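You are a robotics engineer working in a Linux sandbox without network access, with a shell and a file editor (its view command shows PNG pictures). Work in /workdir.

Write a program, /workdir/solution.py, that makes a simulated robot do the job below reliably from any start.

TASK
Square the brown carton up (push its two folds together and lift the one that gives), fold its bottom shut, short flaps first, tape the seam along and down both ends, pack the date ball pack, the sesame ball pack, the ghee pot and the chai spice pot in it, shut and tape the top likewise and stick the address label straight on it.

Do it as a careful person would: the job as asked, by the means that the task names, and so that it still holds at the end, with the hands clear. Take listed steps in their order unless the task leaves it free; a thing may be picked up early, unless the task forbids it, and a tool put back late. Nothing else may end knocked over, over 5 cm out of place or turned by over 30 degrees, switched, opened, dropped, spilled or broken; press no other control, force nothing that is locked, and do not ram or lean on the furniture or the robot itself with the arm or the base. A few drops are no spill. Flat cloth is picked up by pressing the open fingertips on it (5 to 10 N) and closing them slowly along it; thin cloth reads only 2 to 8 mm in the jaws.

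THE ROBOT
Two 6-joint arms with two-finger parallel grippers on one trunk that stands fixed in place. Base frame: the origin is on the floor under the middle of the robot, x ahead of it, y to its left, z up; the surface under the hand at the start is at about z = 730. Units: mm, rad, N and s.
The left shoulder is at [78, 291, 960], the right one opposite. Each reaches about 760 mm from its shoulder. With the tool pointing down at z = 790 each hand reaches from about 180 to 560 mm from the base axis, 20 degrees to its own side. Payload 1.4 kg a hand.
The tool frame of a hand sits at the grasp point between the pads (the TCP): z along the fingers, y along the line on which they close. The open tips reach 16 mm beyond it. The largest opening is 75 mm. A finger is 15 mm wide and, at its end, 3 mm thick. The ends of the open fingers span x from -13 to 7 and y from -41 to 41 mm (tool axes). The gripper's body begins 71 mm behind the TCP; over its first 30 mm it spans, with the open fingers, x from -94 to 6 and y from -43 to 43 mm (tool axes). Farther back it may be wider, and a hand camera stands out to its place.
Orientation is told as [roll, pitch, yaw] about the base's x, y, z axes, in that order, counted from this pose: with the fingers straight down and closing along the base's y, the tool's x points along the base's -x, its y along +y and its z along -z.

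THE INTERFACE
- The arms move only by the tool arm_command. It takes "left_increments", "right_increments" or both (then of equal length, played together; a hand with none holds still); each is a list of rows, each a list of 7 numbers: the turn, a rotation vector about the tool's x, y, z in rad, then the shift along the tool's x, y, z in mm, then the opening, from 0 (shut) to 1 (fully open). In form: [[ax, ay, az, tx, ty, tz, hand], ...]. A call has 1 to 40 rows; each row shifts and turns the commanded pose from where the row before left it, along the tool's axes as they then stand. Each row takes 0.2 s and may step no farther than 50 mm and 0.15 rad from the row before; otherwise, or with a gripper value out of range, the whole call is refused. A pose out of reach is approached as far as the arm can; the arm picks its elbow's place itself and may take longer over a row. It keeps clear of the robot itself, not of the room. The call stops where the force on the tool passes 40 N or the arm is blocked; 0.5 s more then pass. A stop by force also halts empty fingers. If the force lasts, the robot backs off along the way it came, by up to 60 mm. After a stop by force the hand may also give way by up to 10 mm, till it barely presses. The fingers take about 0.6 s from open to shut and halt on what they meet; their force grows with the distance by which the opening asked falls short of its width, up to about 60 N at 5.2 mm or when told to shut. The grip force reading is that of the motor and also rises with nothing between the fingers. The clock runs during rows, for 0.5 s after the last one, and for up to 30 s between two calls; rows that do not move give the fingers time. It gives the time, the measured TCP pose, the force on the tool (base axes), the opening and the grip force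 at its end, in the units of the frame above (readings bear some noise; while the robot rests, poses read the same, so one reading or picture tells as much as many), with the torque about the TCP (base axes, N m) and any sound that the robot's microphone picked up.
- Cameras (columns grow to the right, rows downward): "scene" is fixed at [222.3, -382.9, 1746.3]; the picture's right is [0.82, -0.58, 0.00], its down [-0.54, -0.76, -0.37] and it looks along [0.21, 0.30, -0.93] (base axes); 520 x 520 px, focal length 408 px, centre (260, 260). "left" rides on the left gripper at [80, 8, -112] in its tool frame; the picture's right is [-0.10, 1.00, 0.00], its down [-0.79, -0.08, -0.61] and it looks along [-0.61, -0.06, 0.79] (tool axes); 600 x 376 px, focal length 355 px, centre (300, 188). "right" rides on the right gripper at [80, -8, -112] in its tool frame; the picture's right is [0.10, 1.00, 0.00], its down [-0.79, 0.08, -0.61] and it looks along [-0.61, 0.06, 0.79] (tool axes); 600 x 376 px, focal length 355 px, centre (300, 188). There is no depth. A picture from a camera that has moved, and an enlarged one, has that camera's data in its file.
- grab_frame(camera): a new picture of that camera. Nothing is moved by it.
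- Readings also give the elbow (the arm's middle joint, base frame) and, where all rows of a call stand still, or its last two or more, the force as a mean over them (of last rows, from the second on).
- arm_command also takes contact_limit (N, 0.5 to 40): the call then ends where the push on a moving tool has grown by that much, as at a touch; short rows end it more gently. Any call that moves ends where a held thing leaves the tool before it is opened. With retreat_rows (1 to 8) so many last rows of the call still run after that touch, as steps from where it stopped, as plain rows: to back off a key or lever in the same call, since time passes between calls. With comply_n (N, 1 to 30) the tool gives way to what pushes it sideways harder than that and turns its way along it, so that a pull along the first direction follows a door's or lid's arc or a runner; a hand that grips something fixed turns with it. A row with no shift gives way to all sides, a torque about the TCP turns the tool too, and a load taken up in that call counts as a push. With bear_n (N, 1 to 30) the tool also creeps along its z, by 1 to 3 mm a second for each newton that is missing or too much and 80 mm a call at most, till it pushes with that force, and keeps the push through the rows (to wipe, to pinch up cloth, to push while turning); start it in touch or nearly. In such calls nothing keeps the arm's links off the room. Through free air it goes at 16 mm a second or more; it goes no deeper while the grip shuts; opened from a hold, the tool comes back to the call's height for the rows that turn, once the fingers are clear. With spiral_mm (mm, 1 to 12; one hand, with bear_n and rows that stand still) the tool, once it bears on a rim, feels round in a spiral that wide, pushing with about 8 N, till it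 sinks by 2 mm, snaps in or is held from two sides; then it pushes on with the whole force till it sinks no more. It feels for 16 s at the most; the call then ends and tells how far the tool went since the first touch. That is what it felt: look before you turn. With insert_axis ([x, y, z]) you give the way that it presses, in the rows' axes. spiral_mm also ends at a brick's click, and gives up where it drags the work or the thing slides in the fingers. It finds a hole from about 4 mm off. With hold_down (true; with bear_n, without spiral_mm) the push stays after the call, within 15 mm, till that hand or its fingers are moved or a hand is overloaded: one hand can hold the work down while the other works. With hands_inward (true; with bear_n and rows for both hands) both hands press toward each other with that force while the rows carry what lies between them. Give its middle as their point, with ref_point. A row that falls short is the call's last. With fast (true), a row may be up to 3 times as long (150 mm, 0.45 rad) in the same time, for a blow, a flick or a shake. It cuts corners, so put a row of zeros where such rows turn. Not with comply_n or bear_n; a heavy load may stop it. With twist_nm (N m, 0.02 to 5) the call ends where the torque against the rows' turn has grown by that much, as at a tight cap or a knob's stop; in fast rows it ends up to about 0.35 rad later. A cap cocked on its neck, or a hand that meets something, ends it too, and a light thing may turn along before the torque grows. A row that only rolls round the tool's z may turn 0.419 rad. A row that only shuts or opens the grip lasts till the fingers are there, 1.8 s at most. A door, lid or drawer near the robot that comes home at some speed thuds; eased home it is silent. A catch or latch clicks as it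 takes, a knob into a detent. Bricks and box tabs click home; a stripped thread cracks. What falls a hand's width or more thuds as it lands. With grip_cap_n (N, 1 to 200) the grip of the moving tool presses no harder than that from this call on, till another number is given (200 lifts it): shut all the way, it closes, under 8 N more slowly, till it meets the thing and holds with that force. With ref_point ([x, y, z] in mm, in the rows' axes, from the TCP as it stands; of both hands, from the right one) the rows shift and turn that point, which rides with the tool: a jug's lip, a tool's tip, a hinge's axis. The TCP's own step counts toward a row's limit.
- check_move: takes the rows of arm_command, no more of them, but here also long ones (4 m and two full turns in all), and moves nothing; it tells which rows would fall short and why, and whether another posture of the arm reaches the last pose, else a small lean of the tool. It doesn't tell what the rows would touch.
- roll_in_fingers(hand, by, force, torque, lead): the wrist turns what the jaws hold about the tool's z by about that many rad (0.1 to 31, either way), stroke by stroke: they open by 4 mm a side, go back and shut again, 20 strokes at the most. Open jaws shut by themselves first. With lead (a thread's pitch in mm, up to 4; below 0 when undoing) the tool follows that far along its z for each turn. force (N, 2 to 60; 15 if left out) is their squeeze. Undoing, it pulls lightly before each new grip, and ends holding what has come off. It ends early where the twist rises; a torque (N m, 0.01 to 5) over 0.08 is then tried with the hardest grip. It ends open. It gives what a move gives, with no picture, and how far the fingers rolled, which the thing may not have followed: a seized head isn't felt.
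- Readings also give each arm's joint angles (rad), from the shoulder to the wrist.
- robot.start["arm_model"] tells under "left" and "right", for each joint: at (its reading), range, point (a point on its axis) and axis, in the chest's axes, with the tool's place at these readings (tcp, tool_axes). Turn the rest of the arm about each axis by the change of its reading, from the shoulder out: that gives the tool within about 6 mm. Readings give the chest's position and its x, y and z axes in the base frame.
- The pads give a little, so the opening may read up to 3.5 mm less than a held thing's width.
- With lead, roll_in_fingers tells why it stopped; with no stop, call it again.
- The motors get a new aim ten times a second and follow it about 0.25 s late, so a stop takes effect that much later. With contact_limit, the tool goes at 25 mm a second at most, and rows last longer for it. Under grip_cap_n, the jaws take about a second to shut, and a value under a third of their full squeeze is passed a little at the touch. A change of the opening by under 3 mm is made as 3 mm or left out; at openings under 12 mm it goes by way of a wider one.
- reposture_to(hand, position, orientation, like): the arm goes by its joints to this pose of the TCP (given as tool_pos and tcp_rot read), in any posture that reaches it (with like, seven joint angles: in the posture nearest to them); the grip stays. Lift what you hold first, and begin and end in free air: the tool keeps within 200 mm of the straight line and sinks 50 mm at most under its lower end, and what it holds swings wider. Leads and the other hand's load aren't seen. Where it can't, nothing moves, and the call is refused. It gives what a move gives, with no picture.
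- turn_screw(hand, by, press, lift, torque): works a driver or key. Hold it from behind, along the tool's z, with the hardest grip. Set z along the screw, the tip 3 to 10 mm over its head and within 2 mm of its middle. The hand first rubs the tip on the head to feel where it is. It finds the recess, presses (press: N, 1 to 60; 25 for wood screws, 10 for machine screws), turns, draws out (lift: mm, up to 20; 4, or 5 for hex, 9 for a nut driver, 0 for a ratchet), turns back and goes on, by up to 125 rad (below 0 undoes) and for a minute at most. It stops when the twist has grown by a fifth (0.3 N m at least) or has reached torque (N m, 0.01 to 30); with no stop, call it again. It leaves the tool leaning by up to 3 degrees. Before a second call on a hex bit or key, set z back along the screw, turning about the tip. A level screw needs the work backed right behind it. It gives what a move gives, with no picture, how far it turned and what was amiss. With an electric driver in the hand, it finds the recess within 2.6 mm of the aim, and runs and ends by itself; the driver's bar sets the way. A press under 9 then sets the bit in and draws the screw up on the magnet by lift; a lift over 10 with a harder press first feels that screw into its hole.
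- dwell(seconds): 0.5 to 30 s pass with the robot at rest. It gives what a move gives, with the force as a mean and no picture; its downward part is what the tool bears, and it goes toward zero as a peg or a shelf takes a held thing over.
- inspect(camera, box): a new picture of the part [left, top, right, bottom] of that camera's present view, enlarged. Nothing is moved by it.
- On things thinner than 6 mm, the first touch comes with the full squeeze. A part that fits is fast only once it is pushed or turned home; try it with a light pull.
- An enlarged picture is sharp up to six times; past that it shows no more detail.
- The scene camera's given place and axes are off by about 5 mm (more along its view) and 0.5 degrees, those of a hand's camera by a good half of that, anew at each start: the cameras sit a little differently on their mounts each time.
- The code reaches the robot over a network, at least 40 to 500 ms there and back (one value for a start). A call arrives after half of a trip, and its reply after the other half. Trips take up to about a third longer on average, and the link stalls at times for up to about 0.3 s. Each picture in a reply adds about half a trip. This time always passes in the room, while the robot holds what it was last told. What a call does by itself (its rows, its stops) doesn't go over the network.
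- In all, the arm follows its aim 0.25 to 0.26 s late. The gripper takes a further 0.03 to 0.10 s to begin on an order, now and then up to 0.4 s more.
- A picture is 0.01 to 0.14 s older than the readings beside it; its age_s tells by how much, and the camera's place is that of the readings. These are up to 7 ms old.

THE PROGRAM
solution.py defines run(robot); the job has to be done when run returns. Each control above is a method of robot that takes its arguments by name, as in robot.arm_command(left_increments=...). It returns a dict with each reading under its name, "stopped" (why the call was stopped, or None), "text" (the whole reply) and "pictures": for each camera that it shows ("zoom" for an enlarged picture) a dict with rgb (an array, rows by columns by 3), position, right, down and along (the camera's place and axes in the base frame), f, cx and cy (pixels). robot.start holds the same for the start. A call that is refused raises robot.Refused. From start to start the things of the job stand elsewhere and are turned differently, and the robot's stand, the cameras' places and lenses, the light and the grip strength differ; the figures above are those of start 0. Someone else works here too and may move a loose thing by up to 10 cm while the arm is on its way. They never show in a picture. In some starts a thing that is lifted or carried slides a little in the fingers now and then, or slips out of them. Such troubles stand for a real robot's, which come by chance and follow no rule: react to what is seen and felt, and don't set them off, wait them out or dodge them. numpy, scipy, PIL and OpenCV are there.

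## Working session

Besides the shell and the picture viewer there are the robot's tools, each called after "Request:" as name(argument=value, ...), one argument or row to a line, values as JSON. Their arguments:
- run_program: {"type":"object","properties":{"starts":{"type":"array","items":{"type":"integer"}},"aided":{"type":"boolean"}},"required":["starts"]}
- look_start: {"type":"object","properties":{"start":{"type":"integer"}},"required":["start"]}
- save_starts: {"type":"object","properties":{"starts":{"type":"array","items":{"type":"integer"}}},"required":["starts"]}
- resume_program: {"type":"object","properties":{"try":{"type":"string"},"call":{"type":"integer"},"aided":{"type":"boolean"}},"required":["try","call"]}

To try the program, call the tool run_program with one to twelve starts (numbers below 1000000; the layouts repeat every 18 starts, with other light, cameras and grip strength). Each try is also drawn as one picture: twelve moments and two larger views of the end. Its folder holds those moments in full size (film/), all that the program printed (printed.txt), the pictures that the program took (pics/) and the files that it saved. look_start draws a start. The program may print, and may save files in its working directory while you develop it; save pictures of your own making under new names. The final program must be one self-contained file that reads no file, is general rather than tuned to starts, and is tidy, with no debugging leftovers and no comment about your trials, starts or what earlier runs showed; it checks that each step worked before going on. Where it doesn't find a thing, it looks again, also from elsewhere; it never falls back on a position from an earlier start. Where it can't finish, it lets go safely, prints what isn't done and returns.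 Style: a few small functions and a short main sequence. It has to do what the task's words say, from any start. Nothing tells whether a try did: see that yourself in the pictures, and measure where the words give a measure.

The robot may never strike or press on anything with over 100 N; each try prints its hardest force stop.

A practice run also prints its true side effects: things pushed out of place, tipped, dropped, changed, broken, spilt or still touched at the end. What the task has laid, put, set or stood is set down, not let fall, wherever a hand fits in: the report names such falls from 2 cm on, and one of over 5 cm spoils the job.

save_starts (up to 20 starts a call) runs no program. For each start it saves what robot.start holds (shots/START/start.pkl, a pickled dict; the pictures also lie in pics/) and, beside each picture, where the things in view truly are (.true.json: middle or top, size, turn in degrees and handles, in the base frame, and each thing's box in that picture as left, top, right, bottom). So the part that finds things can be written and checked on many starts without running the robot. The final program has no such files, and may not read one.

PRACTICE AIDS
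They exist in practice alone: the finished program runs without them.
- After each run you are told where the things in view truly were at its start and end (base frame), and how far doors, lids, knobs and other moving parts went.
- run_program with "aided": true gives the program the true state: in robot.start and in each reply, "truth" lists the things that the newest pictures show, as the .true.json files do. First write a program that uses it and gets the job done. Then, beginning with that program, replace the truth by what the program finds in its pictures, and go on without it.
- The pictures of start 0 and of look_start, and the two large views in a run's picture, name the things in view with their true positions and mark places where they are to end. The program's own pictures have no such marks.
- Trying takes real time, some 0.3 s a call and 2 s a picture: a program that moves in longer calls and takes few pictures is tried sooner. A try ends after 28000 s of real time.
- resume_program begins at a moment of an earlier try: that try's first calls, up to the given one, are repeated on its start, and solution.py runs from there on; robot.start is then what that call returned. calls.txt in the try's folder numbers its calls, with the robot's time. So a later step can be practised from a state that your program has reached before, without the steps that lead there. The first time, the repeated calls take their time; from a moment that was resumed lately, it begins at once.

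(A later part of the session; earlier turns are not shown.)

```bash
cd /workdir && cat src/d_job.py src/e_gun.py
```

```text
# ---------------------------------------------------------------- folding

def finger(side, opening):
    return TIP + [0, side * (opening / 2 + 1.5), 0]


def orient_pair(plans, steady=3):
    """Orient two hands that work at the same time, each out of the other's way."""
    first, second = plans
    for way, mate in zip(plans[first], plans[second]):
        home = unit(unit((shoulder(second.side) - mate['p']) * [1, 1, 0]) + EZ)
        way['others'] = [(*(mate['p'] + d * home), d / 4 - 15) for d in (30, 70, 120, 180)]
    for arm, other in ((first, second), (second, first), (first, second)):
        cost = orient(arm, plans[arm], steady=steady)
        for way, mate in zip(plans[other], plans[arm]):
            way['others'] = arm.room(mate['p'], mate['R'], mate['force'], mate.get('grip'))
    return cost


def flap_way(bot, kind, side, angle, radius, force=0, shift=0, off=5, grip=0, both=False):
    """A fingertip on a flap's outer face."""
    carton = bot.carton
    crease, along, normal = carton.flap(kind, side, angle)
    folded = {(1, kind, s): angle for s in ((1, -1) if both else (side,))}
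    return dict(p=crease + radius * along + shift * carton.axes[:, 1 - kind] + off * normal, force=-force * normal,
                grip=grip, boxes=bot.boxes('carton') + carton.boxes(folded))


def straddle(carton, side, tilts, lean=0):
    """Tool axes whose fingers close across the carton, the +y finger toward one long wall."""
    return np.array([carton.axes @ Rz(90 - 90 * side) @ Rx(-lean) @ Ry(-tilt) @ DOWN for tilt in tilts])


def fold_short_flaps(bot, start):
    """Fold both at once; a crease springs back, so they go far beyond level."""
    plans = {}
    for arm, end in ((bot.left, 100), (bot.right, 160)):
        arm.use(TIP)
        angles = [start, start, *np.linspace(start + 6, 98, 8), *np.linspace(98, end, 5)[1:]]
        plans[arm] = [flap_way(bot, SHORT, arm.side, a, 55, min(2 * i, 4.5), off=5 if i else 24, both=True)
                      for i, a in enumerate(angles)]
    orient_pair(plans)
    for arm, ways in plans.items(): report(arm, ways[::4])
    for arm, ways in plans.items():
        bot.travel(arm, ways[0]['p'], ways[0]['R'], 0)
    bot.settle(*plans)
    for i in range(1, len(angles)):
        bot.follow({arm: [ways[i]] for arm, ways in plans.items()})
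        if i % 2: peek(bot, name=f's{i}')
    bot.relax(*plans)
    bot.move({arm: [dict(way, force=0) for way in ways[:4:-1]] for arm, ways in plans.items()}, 12)
    bot.move({arm: [dict(p=arm.goal[0] - 50 * arm.goal[1][:, 2])] for arm in plans})
    bot.carton.angles.update({(1, SHORT, 1): 52, (1, SHORT, -1): 92})


def fold_long_flaps(bot):
    """Each is folded while the other hand backs the opposite wall. The left hand ends holding both down."""
    carton, (left, right) = bot.carton, bot.arms
    across = carton.axes[:, 1]
    left.use(finger(-1, 62))
    brace = [dict(flap_way(bot, SHORT, 1, a, 35, f, -15, off, 62 / 75), boxes=bot.boxes('carton'))
             for a, f, off in ((60, 0, 30), (65, 1, 4), (85, 3, 3), (102, 5, 3))]
    orient(left, brace, straddle(carton, -1, range(30, 65, 5))); report(left, brace)
    R = brace[0]['R']
    bot.park(right)
    bot.travel(left, brace[0]['p'] - 75 * R[:, 2] - 8 * across, R, 62 / 75)
    bot.go(left, p=brace[0]['p'] - 8 * across)
    bot.settle(left, times=1)
    bot.follow({left: brace[1:]})
    carton.angles[1, SHORT, 1] = 100
    show(bot, left); peek(bot, name='brace')

    right.use(finger(-1, 66))
    angles = (0, 0, 8, 18, 30, 45, 60, 75, 88)
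    near = [dict(flap_way(bot, LONG, 1, a, 57, min(3 * i, 7), 62, 4 if i else 22, 66 / 75), others=bot.other(right))
            for i, a in enumerate(angles)]
    orient(right, near, straddle(carton, 1, range(-30, 45, 5), 20)); report(right, near)
    bot.travel(right, near[0]['p'], near[0]['R'], 66 / 75)
    bot.settle(right)
    for way, a in zip(near[1:], angles[1:]):
        bot.follow({right: [way], left: [dict(force=brace[-1]['force'] - (way['force'] @ across) * across)]})
        show(bot, left, right); peek(bot, name=f'n{a}')
    carton.angles[1, LONG, 1] = 88
    keep(bot)


def fold_far_flap(bot):
    carton, (left, right) = bot.carton, bot.arms
    across = carton.axes[:, 1]
    right.trim *= 0
    for radius in (50, 43, 36):
        right.use(finger(-1, radius + 8))
        bot.go(right, 4, **flap_way(bot, LONG, 1, 90, radius, 11, 62, 2, (radius + 8) / 75))
    bot.relax(left)
    bot.go(left, p=left.goal[0] - 95 * left.goal[1][:, 2] - 6 * across)
    carton.angles[1, SHORT, 1] = 88
    left.use(TIP)
    angles = (0, 0, 8, 18, 30, 45, 60, 75, 88)
    far = [flap_way(bot, LONG, -1, a, 60, min(2.6 * i, 7.5), 62, 5 if i else 24) for i, a in enumerate(angles)]
    for way in far:
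        way['others'] = right.room(*right.goal, -11 * EZ - (way['force'] @ across) * across)
    orient(left, far); report(left, far[::4])
    bot.travel(left, far[0]['p'], far[0]['R'], 0)
    bot.settle(left)
    for way, a in zip(far[1:], angles[1:]):
        bot.follow({left: [way], right: [dict(force=-11 * EZ - (way['force'] @ across) * across, bear=EZ)]})
        show(bot, left, right); peek(bot, name=f'n{a}')
    bot.relax(left, right)
    bot.move({arm: [dict(p=arm.goal[0] + 65 * EZ + 30 * side * across)] for arm, side in ((left, -1), (right, 1))}, 10)
    carton.angles.update({(1, LONG, side): 46 for side in (1, -1)})


def hold_flaps(bot, others, shift=60):
    """Press both long flaps shut with the left hand's open fingers."""
    carton, left = bot.carton, bot.left
    left.use(TIP)
    ways = [dict(p=carton.at(shift, 0, 54 + h), force=-f * EZ, grip=g / 75, boxes=bot.boxes('carton'), others=others)
            for h, f, g in ((70, 0, 75), (40, 1, 75), (25, 6, 66), (12, 12, 54), (0, 18, 46))]
    orient(left, ways, straddle(carton, -1, range(20, 70, 5)), 50); report(left, ways[::4])
    bot.travel(left, ways[0]['p'], ways[0]['R'], 1)
    bot.settle(left, times=1)
    for way in ways[1:]:
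        bot.follow({left: [dict(way, bear=EZ)]}); show(bot, left); peek(bot)
    carton.angles.update({(1, LONG, side): 90 for side in (1, -1)})


def pinch_ways(bot, arm, stops):
    """A fingertip on an end wall, on the axis that the carton swings about."""
    ways = []
    for middle, along, force, off in stops:
        out = arm.side * along
        ways.append(dict(p=middle + (116 + off) * out, force=-force * out, grip=0, bear=out * (force > 0),
                         boxes=bot.boxes('carton') + [box(middle, (228, 290, 290), frame(along, EZ))]))
    return ways


def carry_carton(bot, path, force=4):
    """Pinch the end walls between two fingertips and lead them through these (middle, heading) stops."""
    stops = [(*path[0], 0, 25), (*path[0], 0, 5), *((*stop, force, 0) for stop in path), (*path[-1], 0, 0), (*path[-1], 0, 28)]
    for arm in bot.arms:
        arm.use(TIP)
    plans = {arm: pinch_ways(bot, arm, [(middle, Rz(yaw)[:, 0], f, off) for middle, yaw, f, off in stops]) for arm in bot.arms}
    orient_pair(plans, steady=20)
    for arm, ways in plans.items():
        report(arm, [ways[0], ways[-1]])
        bot.travel(arm, ways[0]['p'], ways[0]['R'], 0)
    bot.settle(*plans)
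    bot.follow({arm: ways[1:] for arm, ways in plans.items()})


# ---------------------------------------------------------------- picking and placing

class Thing:
    """A loose thing, made of boxes (centre, size) in its own frame."""

    def __init__(self, name, parts, mass, heavy=(0, 0, 0)):
        self.name, self.parts, self.mass, self.heavy = name, parts, mass, np.array(heavy, float)
        self.centre = self.axes = None

    def boxes(self):
        return [box(self.centre + self.axes @ np.array(at, float), size, self.axes) for at, size in self.parts]

    def balls(self):
        found = []
        for at, size in self.parts:
            r = min(min(size) / 2, 18)
            steps = [np.linspace(r - s / 2, s / 2 - r, int((s - 2 * r) / 30 + 1.9)) for s in size]
            found += [(*(np.array(p) + at), r + 2) for p in itertools.product(*steps)]
        return np.array(found)


def hold(arm, thing, at, turn):
    """Note that the TCP holds a thing at this point of it, with these axes."""
    balls = thing.balls()
    arm.grasp = at, turn
    arm.held = np.column_stack([(balls[:, :3] - at) @ turn, balls[:, 3]])
    arm.mass, arm.centre = thing.mass, (thing.heavy - at) @ turn


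def pick(bot, arm, thing, at, turn, opening):
    p, R = thing.centre + thing.axes @ at, thing.axes @ turn
    arm.use(np.zeros(3))
    bot.travel(arm, p + 75 * EZ, R, opening / 75)
    bot.settle(arm, times=1)
    bot.follow({arm: [dict(p=p + 25 * EZ), dict(p=p)]}, 1.5, 12)
    show(bot, arm, tag='open')
    bot.go(arm, grip=0)
    show(bot, arm, tag='shut')
    del bot.things[thing.name]
    hold(arm, thing, at, turn)
    arm.force, arm.trim = 9.81 * thing.mass * -EZ, np.zeros(6)
    bot.go(arm, 10, p=p + 30 * EZ, force=0)
    bot.go(arm, p=p + 90 * EZ)
    show(bot, arm, tag='up')


def place(bot, arm, thing, centre, axes, opening):
    at, turn = arm.grasp
    p, R = centre + axes @ at, axes @ turn
    arm.use(np.zeros(3))
    bot.travel(arm, p + 70 * EZ, R)
    bot.follow({arm: [dict(p=p + 12 * EZ)]}, 1.5, 12)
    bot.go(arm, 4, p=p - 2 * EZ)
    arm.mass, arm.held = 0, np.zeros((0, 4))
    bot.go(arm, 4)
    show(bot, arm, tag='down')
    bot.go(arm, grip=opening / 75)
    bot.go(arm, 15, p=p + 80 * EZ)
    thing.centre, thing.axes = centre, axes
    bot.things[thing.name] = thing.boxes()


# ---------------------------------------------------------------- taping

GUN = [((-90, -16.5, 0), (126, 22, 36)), ((35, 8, 0), (100, 100, 56)), ((112, -32, 0), (60, 40, 56))]
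ROLLER = np.array([141.5, -50.5, 0])
FOREHAND = np.array([-52, -16.5, -2]), Ry(-45) @ DOWN
BACKHAND = np.array([-44, -16.5, -2]), Ry(-14) @ Rz(180) @ DOWN


def turn_gun(bot, gun):
    """Lay the gun where the wrist can take it backhand."""
    way = -48
    axes = Rz(way + 92)
    pick(bot, bot.right, gun, *FOREHAND, 55)
    centre = shoulder(-1) + Rz(way) @ [380, 0, 0] - axes @ FOREHAND[0]
    place(bot, bot.right, gun, np.append(centre[:2], TABLE + 29), axes, 55)


def gun_way(bot, x, z, pitch, push=(0, 0)):
    """The roller's axle over the seam: x from the carton's middle, z from its top; the push along both."""
    carton = bot.carton
    along, up = carton.axes[:, 0], carton.axes[:, 2]
    force = push[0] * along + push[1] * up
    return dict(p=carton.at(x, 0, 54 + z), R=frame(arc(pitch, up, -along), np.cross(up, along)) @ bot.right.grasp[1],
                force=force, bear=force / max(norm(force), 1e-9))


def press_top(bot, others):
    """Hold the carton down with the left hand's shut fingers, beside the seam."""
    carton, left = bot.carton, bot.left
    left.use(TIP)
    x, y, k = grid((-10, 25, 60), (-62,), range(len(TURNS)))
    way = dict(p=carton.centre + np.column_stack([x, y, 55 + 0 * x]) @ carton.axes.T, turns=TURNS[k.astype(int)],
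               force=-13 * EZ, grip=0, boxes=bot.boxes(), others=others)
    orient(left, [way]); report(left, [way])
    bot.travel(left, way['p'] + 25 * EZ, way['R'], 0)
    bot.follow({left: [dict(p=way['p'] + 4 * EZ), dict(p=way['p'], force=-6 * EZ, bear=EZ), dict(way, bear=EZ)]})


def tape_seam(bot, leg=48):
    """Up the right end, along the seam and down the left end; then draw the gun off, which cuts the tape."""
    left, right = bot.arms
    right.use((ROLLER - right.grasp[0]) @ right.grasp[1])
    first = [gun_way(bot, *way) for way in (
        (-160, -leg, 184), (-134, -leg, 184), (-126, -leg, 184, (2, 0)), (-126, -leg, 184, (5, 0)),
        *((-126, z, 184, (5, 0)) for z in (-28, -8)), (-126, 6, 182, (.5, 0)), (-122, 18, 178), (-102, 17, 172),
        (-102, 12, 172, (0, -2)), *((x, 12, 170, (0, -8)) for x in (-102, -75, -45, -20)))]
    second = [gun_way(bot, *way) for way in (
        *((x, 12, 165 - x / 4, (0, -7)) for x in (10, 40, 70, 102)), (104, 12, 140, (0, -1)), (118, 16, 136), (132, 10, 130),
        (132, -8, 126), (126, -8, 124, (-2, 0)), *((126, z, 124, (-4.5, 0)) for z in (-8, -28, -leg)),
        (126, -leg, 124, (-1, 0)), (150, -leg, 128), (190, 10 - leg, 135), (225, 25 - leg, 140))]
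    hold_flaps(bot, np.vstack([right.room(way['p'], way['R'], way['force']) for way in first[-2:]]))
    bot.travel(right, first[0]['p'], first[0]['R'])
    for i, way in enumerate(first):
        bot.follow({right: [way]}, 3, 5); local(bot, right)
        if i in (13,): keep(bot)
    bot.relax(left)
    bot.go(left, p=left.goal[0] - 80 * left.goal[1][:, 2])
    press_top(bot, np.vstack([right.room(way['p'], way['R'], way['force']) for way in second[:-2:2]]))
    show(bot, left); peek(bot, bot.carton.centre, 'hold'); keep(bot)
    for i, way in enumerate(second):
        bot.follow({right: [way]}, 3, 5); local(bot, right)
        if i in (9, 11): peek(bot, bot.carton.centre, f'far{i}')
    bot.relax(left)
    bot.go(left, p=left.goal[0] + 40 * EZ)
```

```bash
cd /workdir && cat src/f_pack.py src/g_label.py src/z_dev.py; cat m.sh mk.sh dry.py /tmp/h.py
```

```text
# ---------------------------------------------------------------- packing

FLOOR = -44


def grasp_ways(bot, thing, at, turn, opening, yaws):
    """Down onto a thing, which looks the same when turned by any of these angles."""
    axes = thing.axes @ Rz(np.array(yaws))
    boxes = bot.boxes(thing.name, 'order board')
    return [dict(p=thing.centre + axes @ at + h * EZ, turns=axes @ turn, grip=opening / 75, boxes=boxes) for h in (60, 0)]


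def stow_ways(bot, thing, at, turn, xs, y, floor, yaws):
    """Down between the flaps, leaning as the hand needs room; at the end the thing is almost level."""
    carton, ways = bot.carton, []
    length, width, height = thing.parts[0][1]
    boxes = bot.boxes('carton', 'table', thing.name) + carton.boxes()[:8]
    for h in (130 - floor + 15, 110 - floor * .75, 75 - floor * .5, 40 - floor * .25, 25, 0):
        free = h / 160
        leans = np.linspace(-1, 1, 5)
        x, dy, lean, pitch, yaw = grid(xs, (0, -y * free / 2), leans * (13 + 12 * free), leans * (450 / length + 4 + 22 * free), yaws)
        axes = carton.axes @ Rx(lean) @ Ry(pitch) @ Rz(yaw)
        low = abs(axes[:, 2]) @ [length, width, height] / 2
        centres = carton.centre + np.column_stack([x, y + dy, floor + low + h]) @ carton.axes.T
        ways.append(dict(p=centres + axes @ at, turns=axes @ turn, boxes=boxes, grip=(width + 3) / 75,
                         cost=(low - height / 2) / (4 if h == 0 else 40)))
    return ways


def plan_packing(bot, thing, side, floor):
    left, plans = bot.left, []
    length, width, height = thing.parts[0][1]
    round_ = length == width
    left.use(np.zeros(3))
    for tilt in ((0, 15, 30) if round_ else (25, 32, 39, 46)):
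        turn = Ry(-tilt) @ DOWN
        at = np.array([0 if round_ else length / 2 - 14, 0, height / 2 - 19]) - turn @ TIP * [not round_, 0, 1]
        take = grasp_ways(bot, thing, at, turn, width + 20, range(0, 360, 15 if round_ else 180))
        cost = orient(left, take, steady=50)
        hold(left, thing, at, turn)
        stow = stow_ways(bot, thing, at, turn, (0, 20, 40) if round_ else (-22, -12, 0), 32 * side, floor,
                         range(0, 360, 20) if round_ else (176, 180, 184))
        cost2 = orient(left, stow)
        left.mass, left.held = 0, np.zeros((0, 4))
        plans.append((cost + cost2, take, stow, at, turn))
    return min(plans, key=lambda plan: plan[0])[1:]


def pack(bot, thing, side, floor):
    left = bot.left
    take, stow, at, turn = plan_packing(bot, thing, side, floor)
    report(left, take[1:])
    bot.travel(left, take[0]['p'], take[0]['R'], take[0]['grip'])
    bot.settle(left, times=1)
    bot.follow({left: take[1:]}, 1.5, 12)
    bot.move({left: [dict(grip=0)]}, grip_cap_n=18); show(bot, left, tag='shut')
    del bot.things[thing.name]
    hold(left, thing, at, turn)
    bot.go(left, 15, p=left.goal[0] + 70 * EZ); show(bot, left, tag='up')
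    bot.travel(left, stow[0]['p'], stow[0]['R'])
    for way in stow:
        bot.follow({left: [dict(way, grip=0)]}, 2.5, 12)
    show(bot, left, tag='in'); peek(bot, bot.carton.centre + 50 * EZ, thing.name[:4] + '0', 380)
    left.mass, left.held = 0, np.zeros((0, 4))
    axes = left.goal[1] @ turn.T
    centre = left.goal[0] - axes @ at
    thing.centre, thing.axes = np.append(centre[:2], bot.carton.centre[2] + floor + thing.parts[0][1][2] / 2), Rz(heading(axes[:, 0]))
    bot.move({left: [dict(grip=(thing.parts[0][1][1] + 12) / 75), {}, {}]}, grip_cap_n=200)
    bot.follow({left: [dict(p=way['p'], R=way['R']) for way in stow[-2::-1]]}, 5, 12)
    bot.things[thing.name] = thing.boxes()


def pull_packs(bot):
    """Draw both packs toward the left end, where the hand had no room for them, so that the far flap can fold in."""
    carton, left = bot.carton, bot.left
    left.use(TIP)
    tilt, yaw = grid(range(30, 60, 4), (176, 180, 184))
    turns = carton.axes @ Rz(yaw) @ Ry(-tilt) @ DOWN
    boxes = bot.boxes('carton', 'table', 'date ball pack', 'sesame ball pack') + carton.boxes()[:8]
    stops = ((-90, 150), (-95, 100), (-99, 50), (-101, 5), (-101, -24), (-84, -24), (-68, -24), (-76, -20), (-80, 20), (-85, 80), (-85, 150))
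    ways = [dict(p=carton.at(x, 0, z), grip=56 / 75, boxes=boxes) for x, z in stops]
    orient(left, ways, turns); report(left, ways[2:7])
    bot.travel(left, ways[0]['p'], ways[0]['R'], 56 / 75)
    for i, way in enumerate(ways):
        bot.follow({left: [way]}, 2.5, 12)
        if i in (4, 6): show(bot, left); peek(bot, carton.centre + 50 * EZ, f'pull{i}', 380)


# ---------------------------------------------------------------- the label

LABEL = 114, 76
PINCHED = 13                 # how far the fingertips reach onto the label's end


def label_turns(way, pitch, skew, roll):
    """Tool axes for holding a label that runs this way and slopes down by `pitch`; it bends only about its width."""
    return Rz(way) @ Ry(pitch) @ Rz(skew) @ Ry(-90) @ Rz(roll) @ DOWN


def plan_label(bot, end, way):
    carton, left, plans = bot.carton, bot.left, []
    along, seam = Rz(way)[:, 0], -carton.axes[:, 0]
    tip = carton.at(0, -31, 54) + 52 * seam
    for pitch, skew, roll in zip(*grid((8, 16, 24, 32), range(-60, 16, 15), (90, -90))):
        R = label_turns(way, pitch, skew, roll)
        p = end + PINCHED * along
        take = [dict(p=p - d * R[:, 2] + h * EZ, R=R, grip=.36, boxes=bot.boxes('address label')) for d, h in ((40, 6), (15, 0), (0, 0))]
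        R = label_turns(heading(seam), 30, skew, roll)
        lay = [dict(p=tip - 101 * arc(-slope, seam, -EZ) * [1, 1, -1] + h * EZ, R=R, grip=0, boxes=bot.boxes('address label'))
               for slope, h in ((38, 22), (38, 0), (28, 0), (17, 0), (6, 0))]
        cost = pitch / 12 + sum(risk(left.margin(w['p'], R=w['R']), left.slack(**w)) for w in (take[0], take[-1], lay[0], lay[-1]))
        plans.append((cost, take, lay))
    return min(plans, key=lambda plan: plan[0])[1:]


def stick_label(bot, end, way):
    carton, (left, right) = bot.carton, bot.arms
    left.use(TIP)
    take, lay = plan_label(bot, end, way); report(left, take + lay)
    bot.travel(left, take[0]['p'], take[0]['R'], take[0]['grip'])
    bot.settle(left)
    bot.follow({left: take[1:]}, 1.5); show(bot, left)
    bot.go(left, grip=0); show(bot, left); lab(bot, 'shut')
    along = Rz(way)[:, 0]
    bot.move({left: [dict(p=take[-1]['p'] + h * EZ - d * along) for d, h in ((3, 20), (12, 50), (25, 95))]}, 5); show(bot, left); lab(bot, 'up')
    left.held = np.array([(*(TIP + (d * Rz(way) @ Ry(10)[:, 0]) @ take[0]['R']), 30) for d in (30, 60, 85)])
    bot.travel(left, lay[0]['p'], lay[0]['R']); left.held = np.zeros((0, 4))
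    bot.settle(left); lab(bot, 'over'); keep(bot)
    for i, w in enumerate(lay[1:]):
        bot.follow({left: [w]}, 2, 5); show(bot, left); lab(bot, f'lay{i}')
    right.use(TIP)
    rub = [dict(p=carton.at(x, -31, 55 + h), force=-f * EZ, bear=EZ * (f > 0), grip=0, boxes=bot.boxes(), others=bot.other(right))
           for x, h, f in ((-45, 30, 0), (-45, 4, 0), (-45, 0, 6), (-20, 0, 6), (5, 0, 6))]
    orient(right, rub, steady=30); report(right, rub[::4])
    bot.travel(right, rub[0]['p'], rub[0]['R'], 0)
    bot.follow({right: rub[1:]}); show(bot, left, right); lab(bot, 'rub'); keep(bot)
    bot.go(left, p=left.goal[0] + 6 * EZ, grip=12 / 75); lab(bot, 'open')
    for i in range(3):
        bot.follow({left: [dict(p=left.goal[0] - 15 * left.goal[1][:, 2])]}, 3, 4); show(bot, left); lab(bot, f'out{i}')
    bot.park(left)
    bot.follow({right: [dict(rub[-1], p=carton.at(x, -31, 55)) for x in (30, 52)]}); lab(bot, 'rub2')
    bot.relax(right); bot.go(right, p=right.goal[0] + 40 * EZ); bot.park(right); lab(bot, 'end')


# ================================================================ development harness
import sys, types, pickle, time
from PIL import Image
np.set_printoptions(precision=1, suppress=True, linewidth=160)
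r_ = np.radians
CAL8 = {'left': np.r_[r_([-.91, .42, -.03, 3.83, -1.68, 1.41]), 10.5, -.7, -.9, r_([.73, -.94])],
        'right': np.r_[r_([.38, .56, -.43, 3.77, -1.65, -.51]), 16.3, -9.5, -8.2, r_([.19, -.96])]}


class Proxy:
    def __init__(s, robot):
        s.robot, s.start, s.n, s.Refused, s.truth, s.last = robot, robot.start, 0, robot.Refused, robot.start.get('truth'), robot.start
        s.scene = robot.start.get('pictures', {}).get('scene')

    def __getattr__(s, name):
        def call(**k):
            r = getattr(s.robot, name)(**k); s.n += 1
            if r.get('pictures'): s.truth = r.get('truth')
            if name == 'arm_command':
                s.last = r
                for l in r['text'].split('\n'):
                    if l and not l.startswith(('clock', 'left_', 'right_', 'chest', 'left joints', 'right joints', 'stops so far')): print('  !!', s.n, l[:200])
            return r
        return call


def register():
    m = types.ModuleType('sol'); m.__dict__.update(globals()); sys.modules['sol'] = m
    for v in list(globals().values()):
        if isinstance(v, type) and v.__module__ == Bot.__module__ and v is not Bot: v.__module__ = 'sol'
    Bot.__module__ = 'sol'


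def keep(bot, tag=''):
    d = {k: v for k, v in bot.__dict__.items() if k != 'robot'}
    pickle.dump((d, bot.robot.n, bot.robot.scene), open(f'ck{bot.robot.n}.pkl', 'wb')); print('KEPT', bot.robot.n, tag, 'clock', bot.robot.last.get('clock'))


def restore(robot, f):
    register(); bot = Bot.__new__(Bot); d, n, sc = pickle.load(open('/workdir/runs/' + f, 'rb'))
    bot.__dict__.update(d); bot.robot = Proxy(robot); bot.robot.n, bot.robot.scene = n, sc
    return bot


def show(bot, *arms, tag=''):
    for a in arms:
        p, R = a.pose(); print(bot.robot.n, tag, a.hand[0], p, 'e', p - a.goal[0], np.degrees(rotvec(R @ a.goal[1].T)), 'F', a.felt(), 'o', a.opening)


def told(R):
    z = R[:, 2]; return f'tilt {np.degrees(np.arccos(-z[2])):.0f} az {heading(z):.0f} yaw {np.degrees(Rotation.from_matrix(R @ DOWN).as_euler("xyz")[2]):.0f}'


def report(arm, ways):
    for w in ways:
        print('   ', arm.hand[0], w['p'], told(w['R']), f"m {arm.margin(w['p'], w['R'], w.get('force', np.zeros(3))):.2f} s {arm.slack(**w):.0f}")


def save(p, n):
    Image.fromarray(p['rgb']).save(n + '.png'); pickle.dump({k: v for k, v in p.items() if k != 'rgb'}, open(n + '.pkl', 'wb'))


def dproject(pc, P):
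    d = np.asarray(P, float) - pc['position']; w = d @ pc['along']
    return np.stack([pc['cx'] + pc['f'] * (d @ pc['right']) / w, pc['cy'] + pc['f'] * (d @ pc['down']) / w], -1)


def peek(bot, P=(420, -150, 850), name=None, size=520):
    pc = bot.robot.scene; u, v = dproject(pc, P); k = size / 2 * pc['f'] / ((np.array(P) - pc['position']) @ pc['along'])
    p = bot.robot.inspect(camera='scene', box=[int(max(0, u - k)), int(max(0, v - k)), int(min(520, u + k)), int(min(520, v + k))])['pictures']['zoom']
    if name: save(p, name)
    o = []
    for t in bot.robot.truth or []:
        n = t['name']
        if n == 'brown carton': o.insert(0, f"C{[int(x) for x in t['centre']]} y{t['yaw']:.0f} t{t['tilt']}")
        elif 'now' in t and 'carton' in n: w = n.split()[2:]; o.append(w[0][0] + w[1][0].upper() + f"{t['now']:.0f}")
    print('  T', bot.robot.n, name or '', ' '.join(sorted(o)))


def true_things(bot, n):
    import json, glob
    T = {}
    for f in sorted(glob.glob(f'/workdir/shots/{n}/pics/*.true.json')):
        for t in json.load(open(f))['things']: T.setdefault(t['name'], t)
    for k, t in T.items():
        if 'carton' not in k and 'centre' in t and 'size' in t: bot.things[k] = [box(t['centre'], t['size'], Rz(t['yaw']))]
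    t = T['address label']; G = Rz(t['yaw']); v = G[:, 1] * np.sign(G[0, 1])
    bot.things['feeder'] = [box(np.r_[t['centre'][:2], 767] + 26 * v, (120, 118, 75), G)]
    bot.things['leaflet'] = [box([615 + 76 + 5, -190, 730 + 131], (8, 420, 304), Ry(30))]
    return T


def adopt(robot, f, n):
    register(); bot = Bot(Proxy(robot)); x = pickle.load(open('/workdir/runs/' + f, 'rb')); bot.robot.n = n; bot.robot.scene = x[3]
    for a, d in zip(bot.arms, x):
        a.errors = CAL8[a.hand]; a.restart(); a.command = d['cmd']; a.grip = d['g']
    true_things(bot, 8); return bot


def true_carton(bot, name=None):
    """Set the carton's pose and flap angles from the truth."""
    c = bot.carton; peek(bot, c.centre, name); T = {t['name'][13:]: t for t in bot.robot.truth or [] if t['name'].startswith('brown carton')}
    if not T: return
    A, B = [], []
    for w, (kind, side) in dict(front=(1, -1), back=(1, 1), left=(0, -1), right=(0, 1)).items():
        for e, end in dict(bottom=-1, top=1).items():
            t = T.get(f'{w} {e} flap')
            if t: A.append(np.eye(3)[kind] * side * WALLS[kind] + end * HINGES[kind] * EZ); B.append(t['pivot']); t['a'] = A[-1]
        t = T.get(f'{w} wall' if w != 'front' else '')
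        if t: A.append(np.eye(3)[kind] * side * WALLS[kind]); B.append(t['centre'])
    A, B = np.array(A), np.array(B); best = None
    for m in (1, -1):
        R, res = Rotation.align_vectors(B - B.mean(0), (A - A.mean(0)) * [m, 1, 1])
        if best is None or res < best[0] - 1e-6: best = res, R.as_matrix(), m
    res, R, m = best; centre = B.mean(0) - R @ (A.mean(0) * [m, 1, 1])
    S = np.diag(np.sign(np.diag(R.T @ c.axes))); S[1, 1] = S[0, 0] * S[2, 2]
    print('   carton moved', centre - c.centre, np.degrees(rotvec(R @ S @ c.axes.T)), f'res {res:.1f}')
    c.centre, c.axes = centre, R @ S
    for t in T.values():
        if 'a' in t:
            v = S @ (t['a'] * [m, 1, 1]); kind = int(v[1] != 0); c.angles[int(np.sign(v[2])), kind, int(np.sign(v[kind]))] = t['now']


def gt(bot, P, name, size=360):
    peek(bot, P, name, size)
    for t in bot.robot.truth or []:
        if 'carton' not in t['name'] and 'tape' in t['name']: print('   ', {k: v for k, v in t.items() if k not in ('box', 'size', 'handles', 'foot_top_z')})


def local(bot, a):
    c = bot.carton; p = (a.pose()[0] - c.centre) @ c.axes - [0, 0, 54]; print(bot.robot.n, a.hand[0], 'loc', p, 'F', a.felt() @ c.axes)


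def goods(bot, n):
    T = true_things(bot, n); out = []
    for name, m in (('date ball pack', .09), ('sesame ball pack', .09), ('ghee pot', .07), ('chai spice pot', .04)):
        t = T[name]; g = Thing(name, [((0, 0, 0), tuple(t['size']))], m); g.centre, g.axes = np.array(t['centre']), Rz(t['yaw']); out.append(g)
    return out


def inside(bot):
    c = bot.carton
    for t in bot.robot.truth or []:
        if t['name'].endswith(('pack', 'pot')):
            p = (np.array(t['centre']) - c.centre) @ c.axes
            if abs(p[0]) < 130 and abs(p[1]) < 90: print('     ', t['name'][:5], p, 'yaw', round((t['yaw'] - heading(c.axes[:, 0]) + 90) % 180 - 90), 'tilt', t['tilt'])


def look_from(bot, arm, P, d, tilt, az, name=None):
    along = Rz(az) @ Ry(-tilt) @ -EZ; R = Rz(az) @ Ry(38 - tilt) @ DOWN
    arm.use([80, 8 * arm.side, -112]); p = np.array(P) - d * along
    print(name, p, told(R), round(float(arm.margin(p, R)), 2), arm.slack(R, p, bot.boxes()))
    bot.travel(arm, p, R, 1); bot.settle(arm, times=1)
    if name: hand(bot, arm, name)


def hand(bot, arm, name, b=None):
    save(bot.robot.inspect(camera=arm.hand, box=b)['pictures']['zoom'] if b else bot.robot.grab_frame(camera=arm.hand)['pictures'][arm.hand], name)
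    for t in bot.robot.truth or []:
        if 'label' in t['name'] and 'feeder' not in t['name']: print('    L', name, t['centre'], t['size'], t['yaw'], t['tilt'], t.get('foot_top_z'))


def lab(bot, name):
    c = bot.carton; pc = bot.robot.scene; P = c.at(20, -40, 70); u, v = dproject(pc, P); k = 150 * pc['f'] / ((P - pc['position']) @ pc['along'])
    save(bot.robot.inspect(camera='scene', box=[int(u - k), int(v - k), int(u + k), int(v + k)])['pictures']['zoom'], name)
    for t in bot.robot.truth or []:
        if t['name'] == 'address label': print('    L', name, (np.array(t['centre']) - c.centre) @ c.axes - [0, 0, 54], 'yaw', round(t['yaw'] + 90 - heading(-c.axes[:, 0])), 'tilt', t['tilt'], t.get('foot_top_z'))
#!/bin/bash
# m.sh run cols width names...
cd /workdir; d=$(ls -d runs/$1_*); c=$2; w=$3; shift 3; f=""; for n in "$@"; do f="$f $d/$n.png"; done; python3 mont.py $c $w $f
#!/bin/bash
cd /workdir; cat src/[a-z]_*.py exp.py > solution.py
"""Dry run of solution.py against an ideal robot; no physics."""
import sys, pickle, numpy as np, os, time
os.makedirs('/tmp/dry', exist_ok=True); src = open('/workdir/solution.py').read(); os.chdir('/tmp/dry')
G = {'__name__': 'dry'}; exec(compile(src, '/workdir/solution.py', 'exec'), G)
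N = int(sys.argv[1]) if len(sys.argv) > 1 else 8
sys.path.insert(0,'/workdir'); os.chdir('/workdir'); import lay; TT = lay.things(N); os.chdir('/tmp/dry')
class Fake:
    Refused = KeyError
    def __init__(s): s.start = pickle.load(open(f'/workdir/shots/{N}/start.pkl', 'rb')); s.bot = None; s.rows = 0
    def reply(s, **k):
        r = dict(s.start); r['text'] = 'clock: 0'; r['stopped'] = None; r['truth'] = list(TT.values())
        s.rows += max([len(v) for n, v in k.items() if 'increments' in n] + [0]) + 3; r['clock'] = round(s.rows * .2)
        for a in s.bot.arms:
            q = a.motors(*a.goal, a.force)[0]; p, R = G['chain'](a.side, q)[:2]
            r[a.hand + '_joint angles'] = np.insert(q, 2, 0); r[a.hand + '_tool_pos'] = p; r[a.hand + '_tcp_rot'] = G['Rotation'].from_matrix(R @ G['DOWN']).as_euler('xyz')
            r[a.hand + '_opening'] = max(75 * a.grip, 22 if a.mass else 0)
        r['pictures'] = {k: s.start['pictures']['scene'] for k in ('zoom', 'scene', 'left', 'right')}
        return r
    def __getattr__(s, n): return s.reply
f = Fake()
G['Bot'].robot = property(lambda s: s.__dict__['robot'], lambda s, v: (s.__dict__.__setitem__('robot', v), setattr(f, 'bot', s))[0])
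G['show'] = G['lab'] = G['hand'] = G['peek'] = G['save'] = lambda *a, **k: None
G['DRY'] = True
t = time.time(); G['run'](f); print('dry time', round(time.time() - t, 1), 'sim', f.rows * .2)
import pickle,numpy as np,os
src=open('/workdir/solution.py').read(); exec(compile(src,'s','exec'))
class F: start=pickle.load(open('/workdir/shots/8/start.pkl','rb')); Refused=KeyError
```

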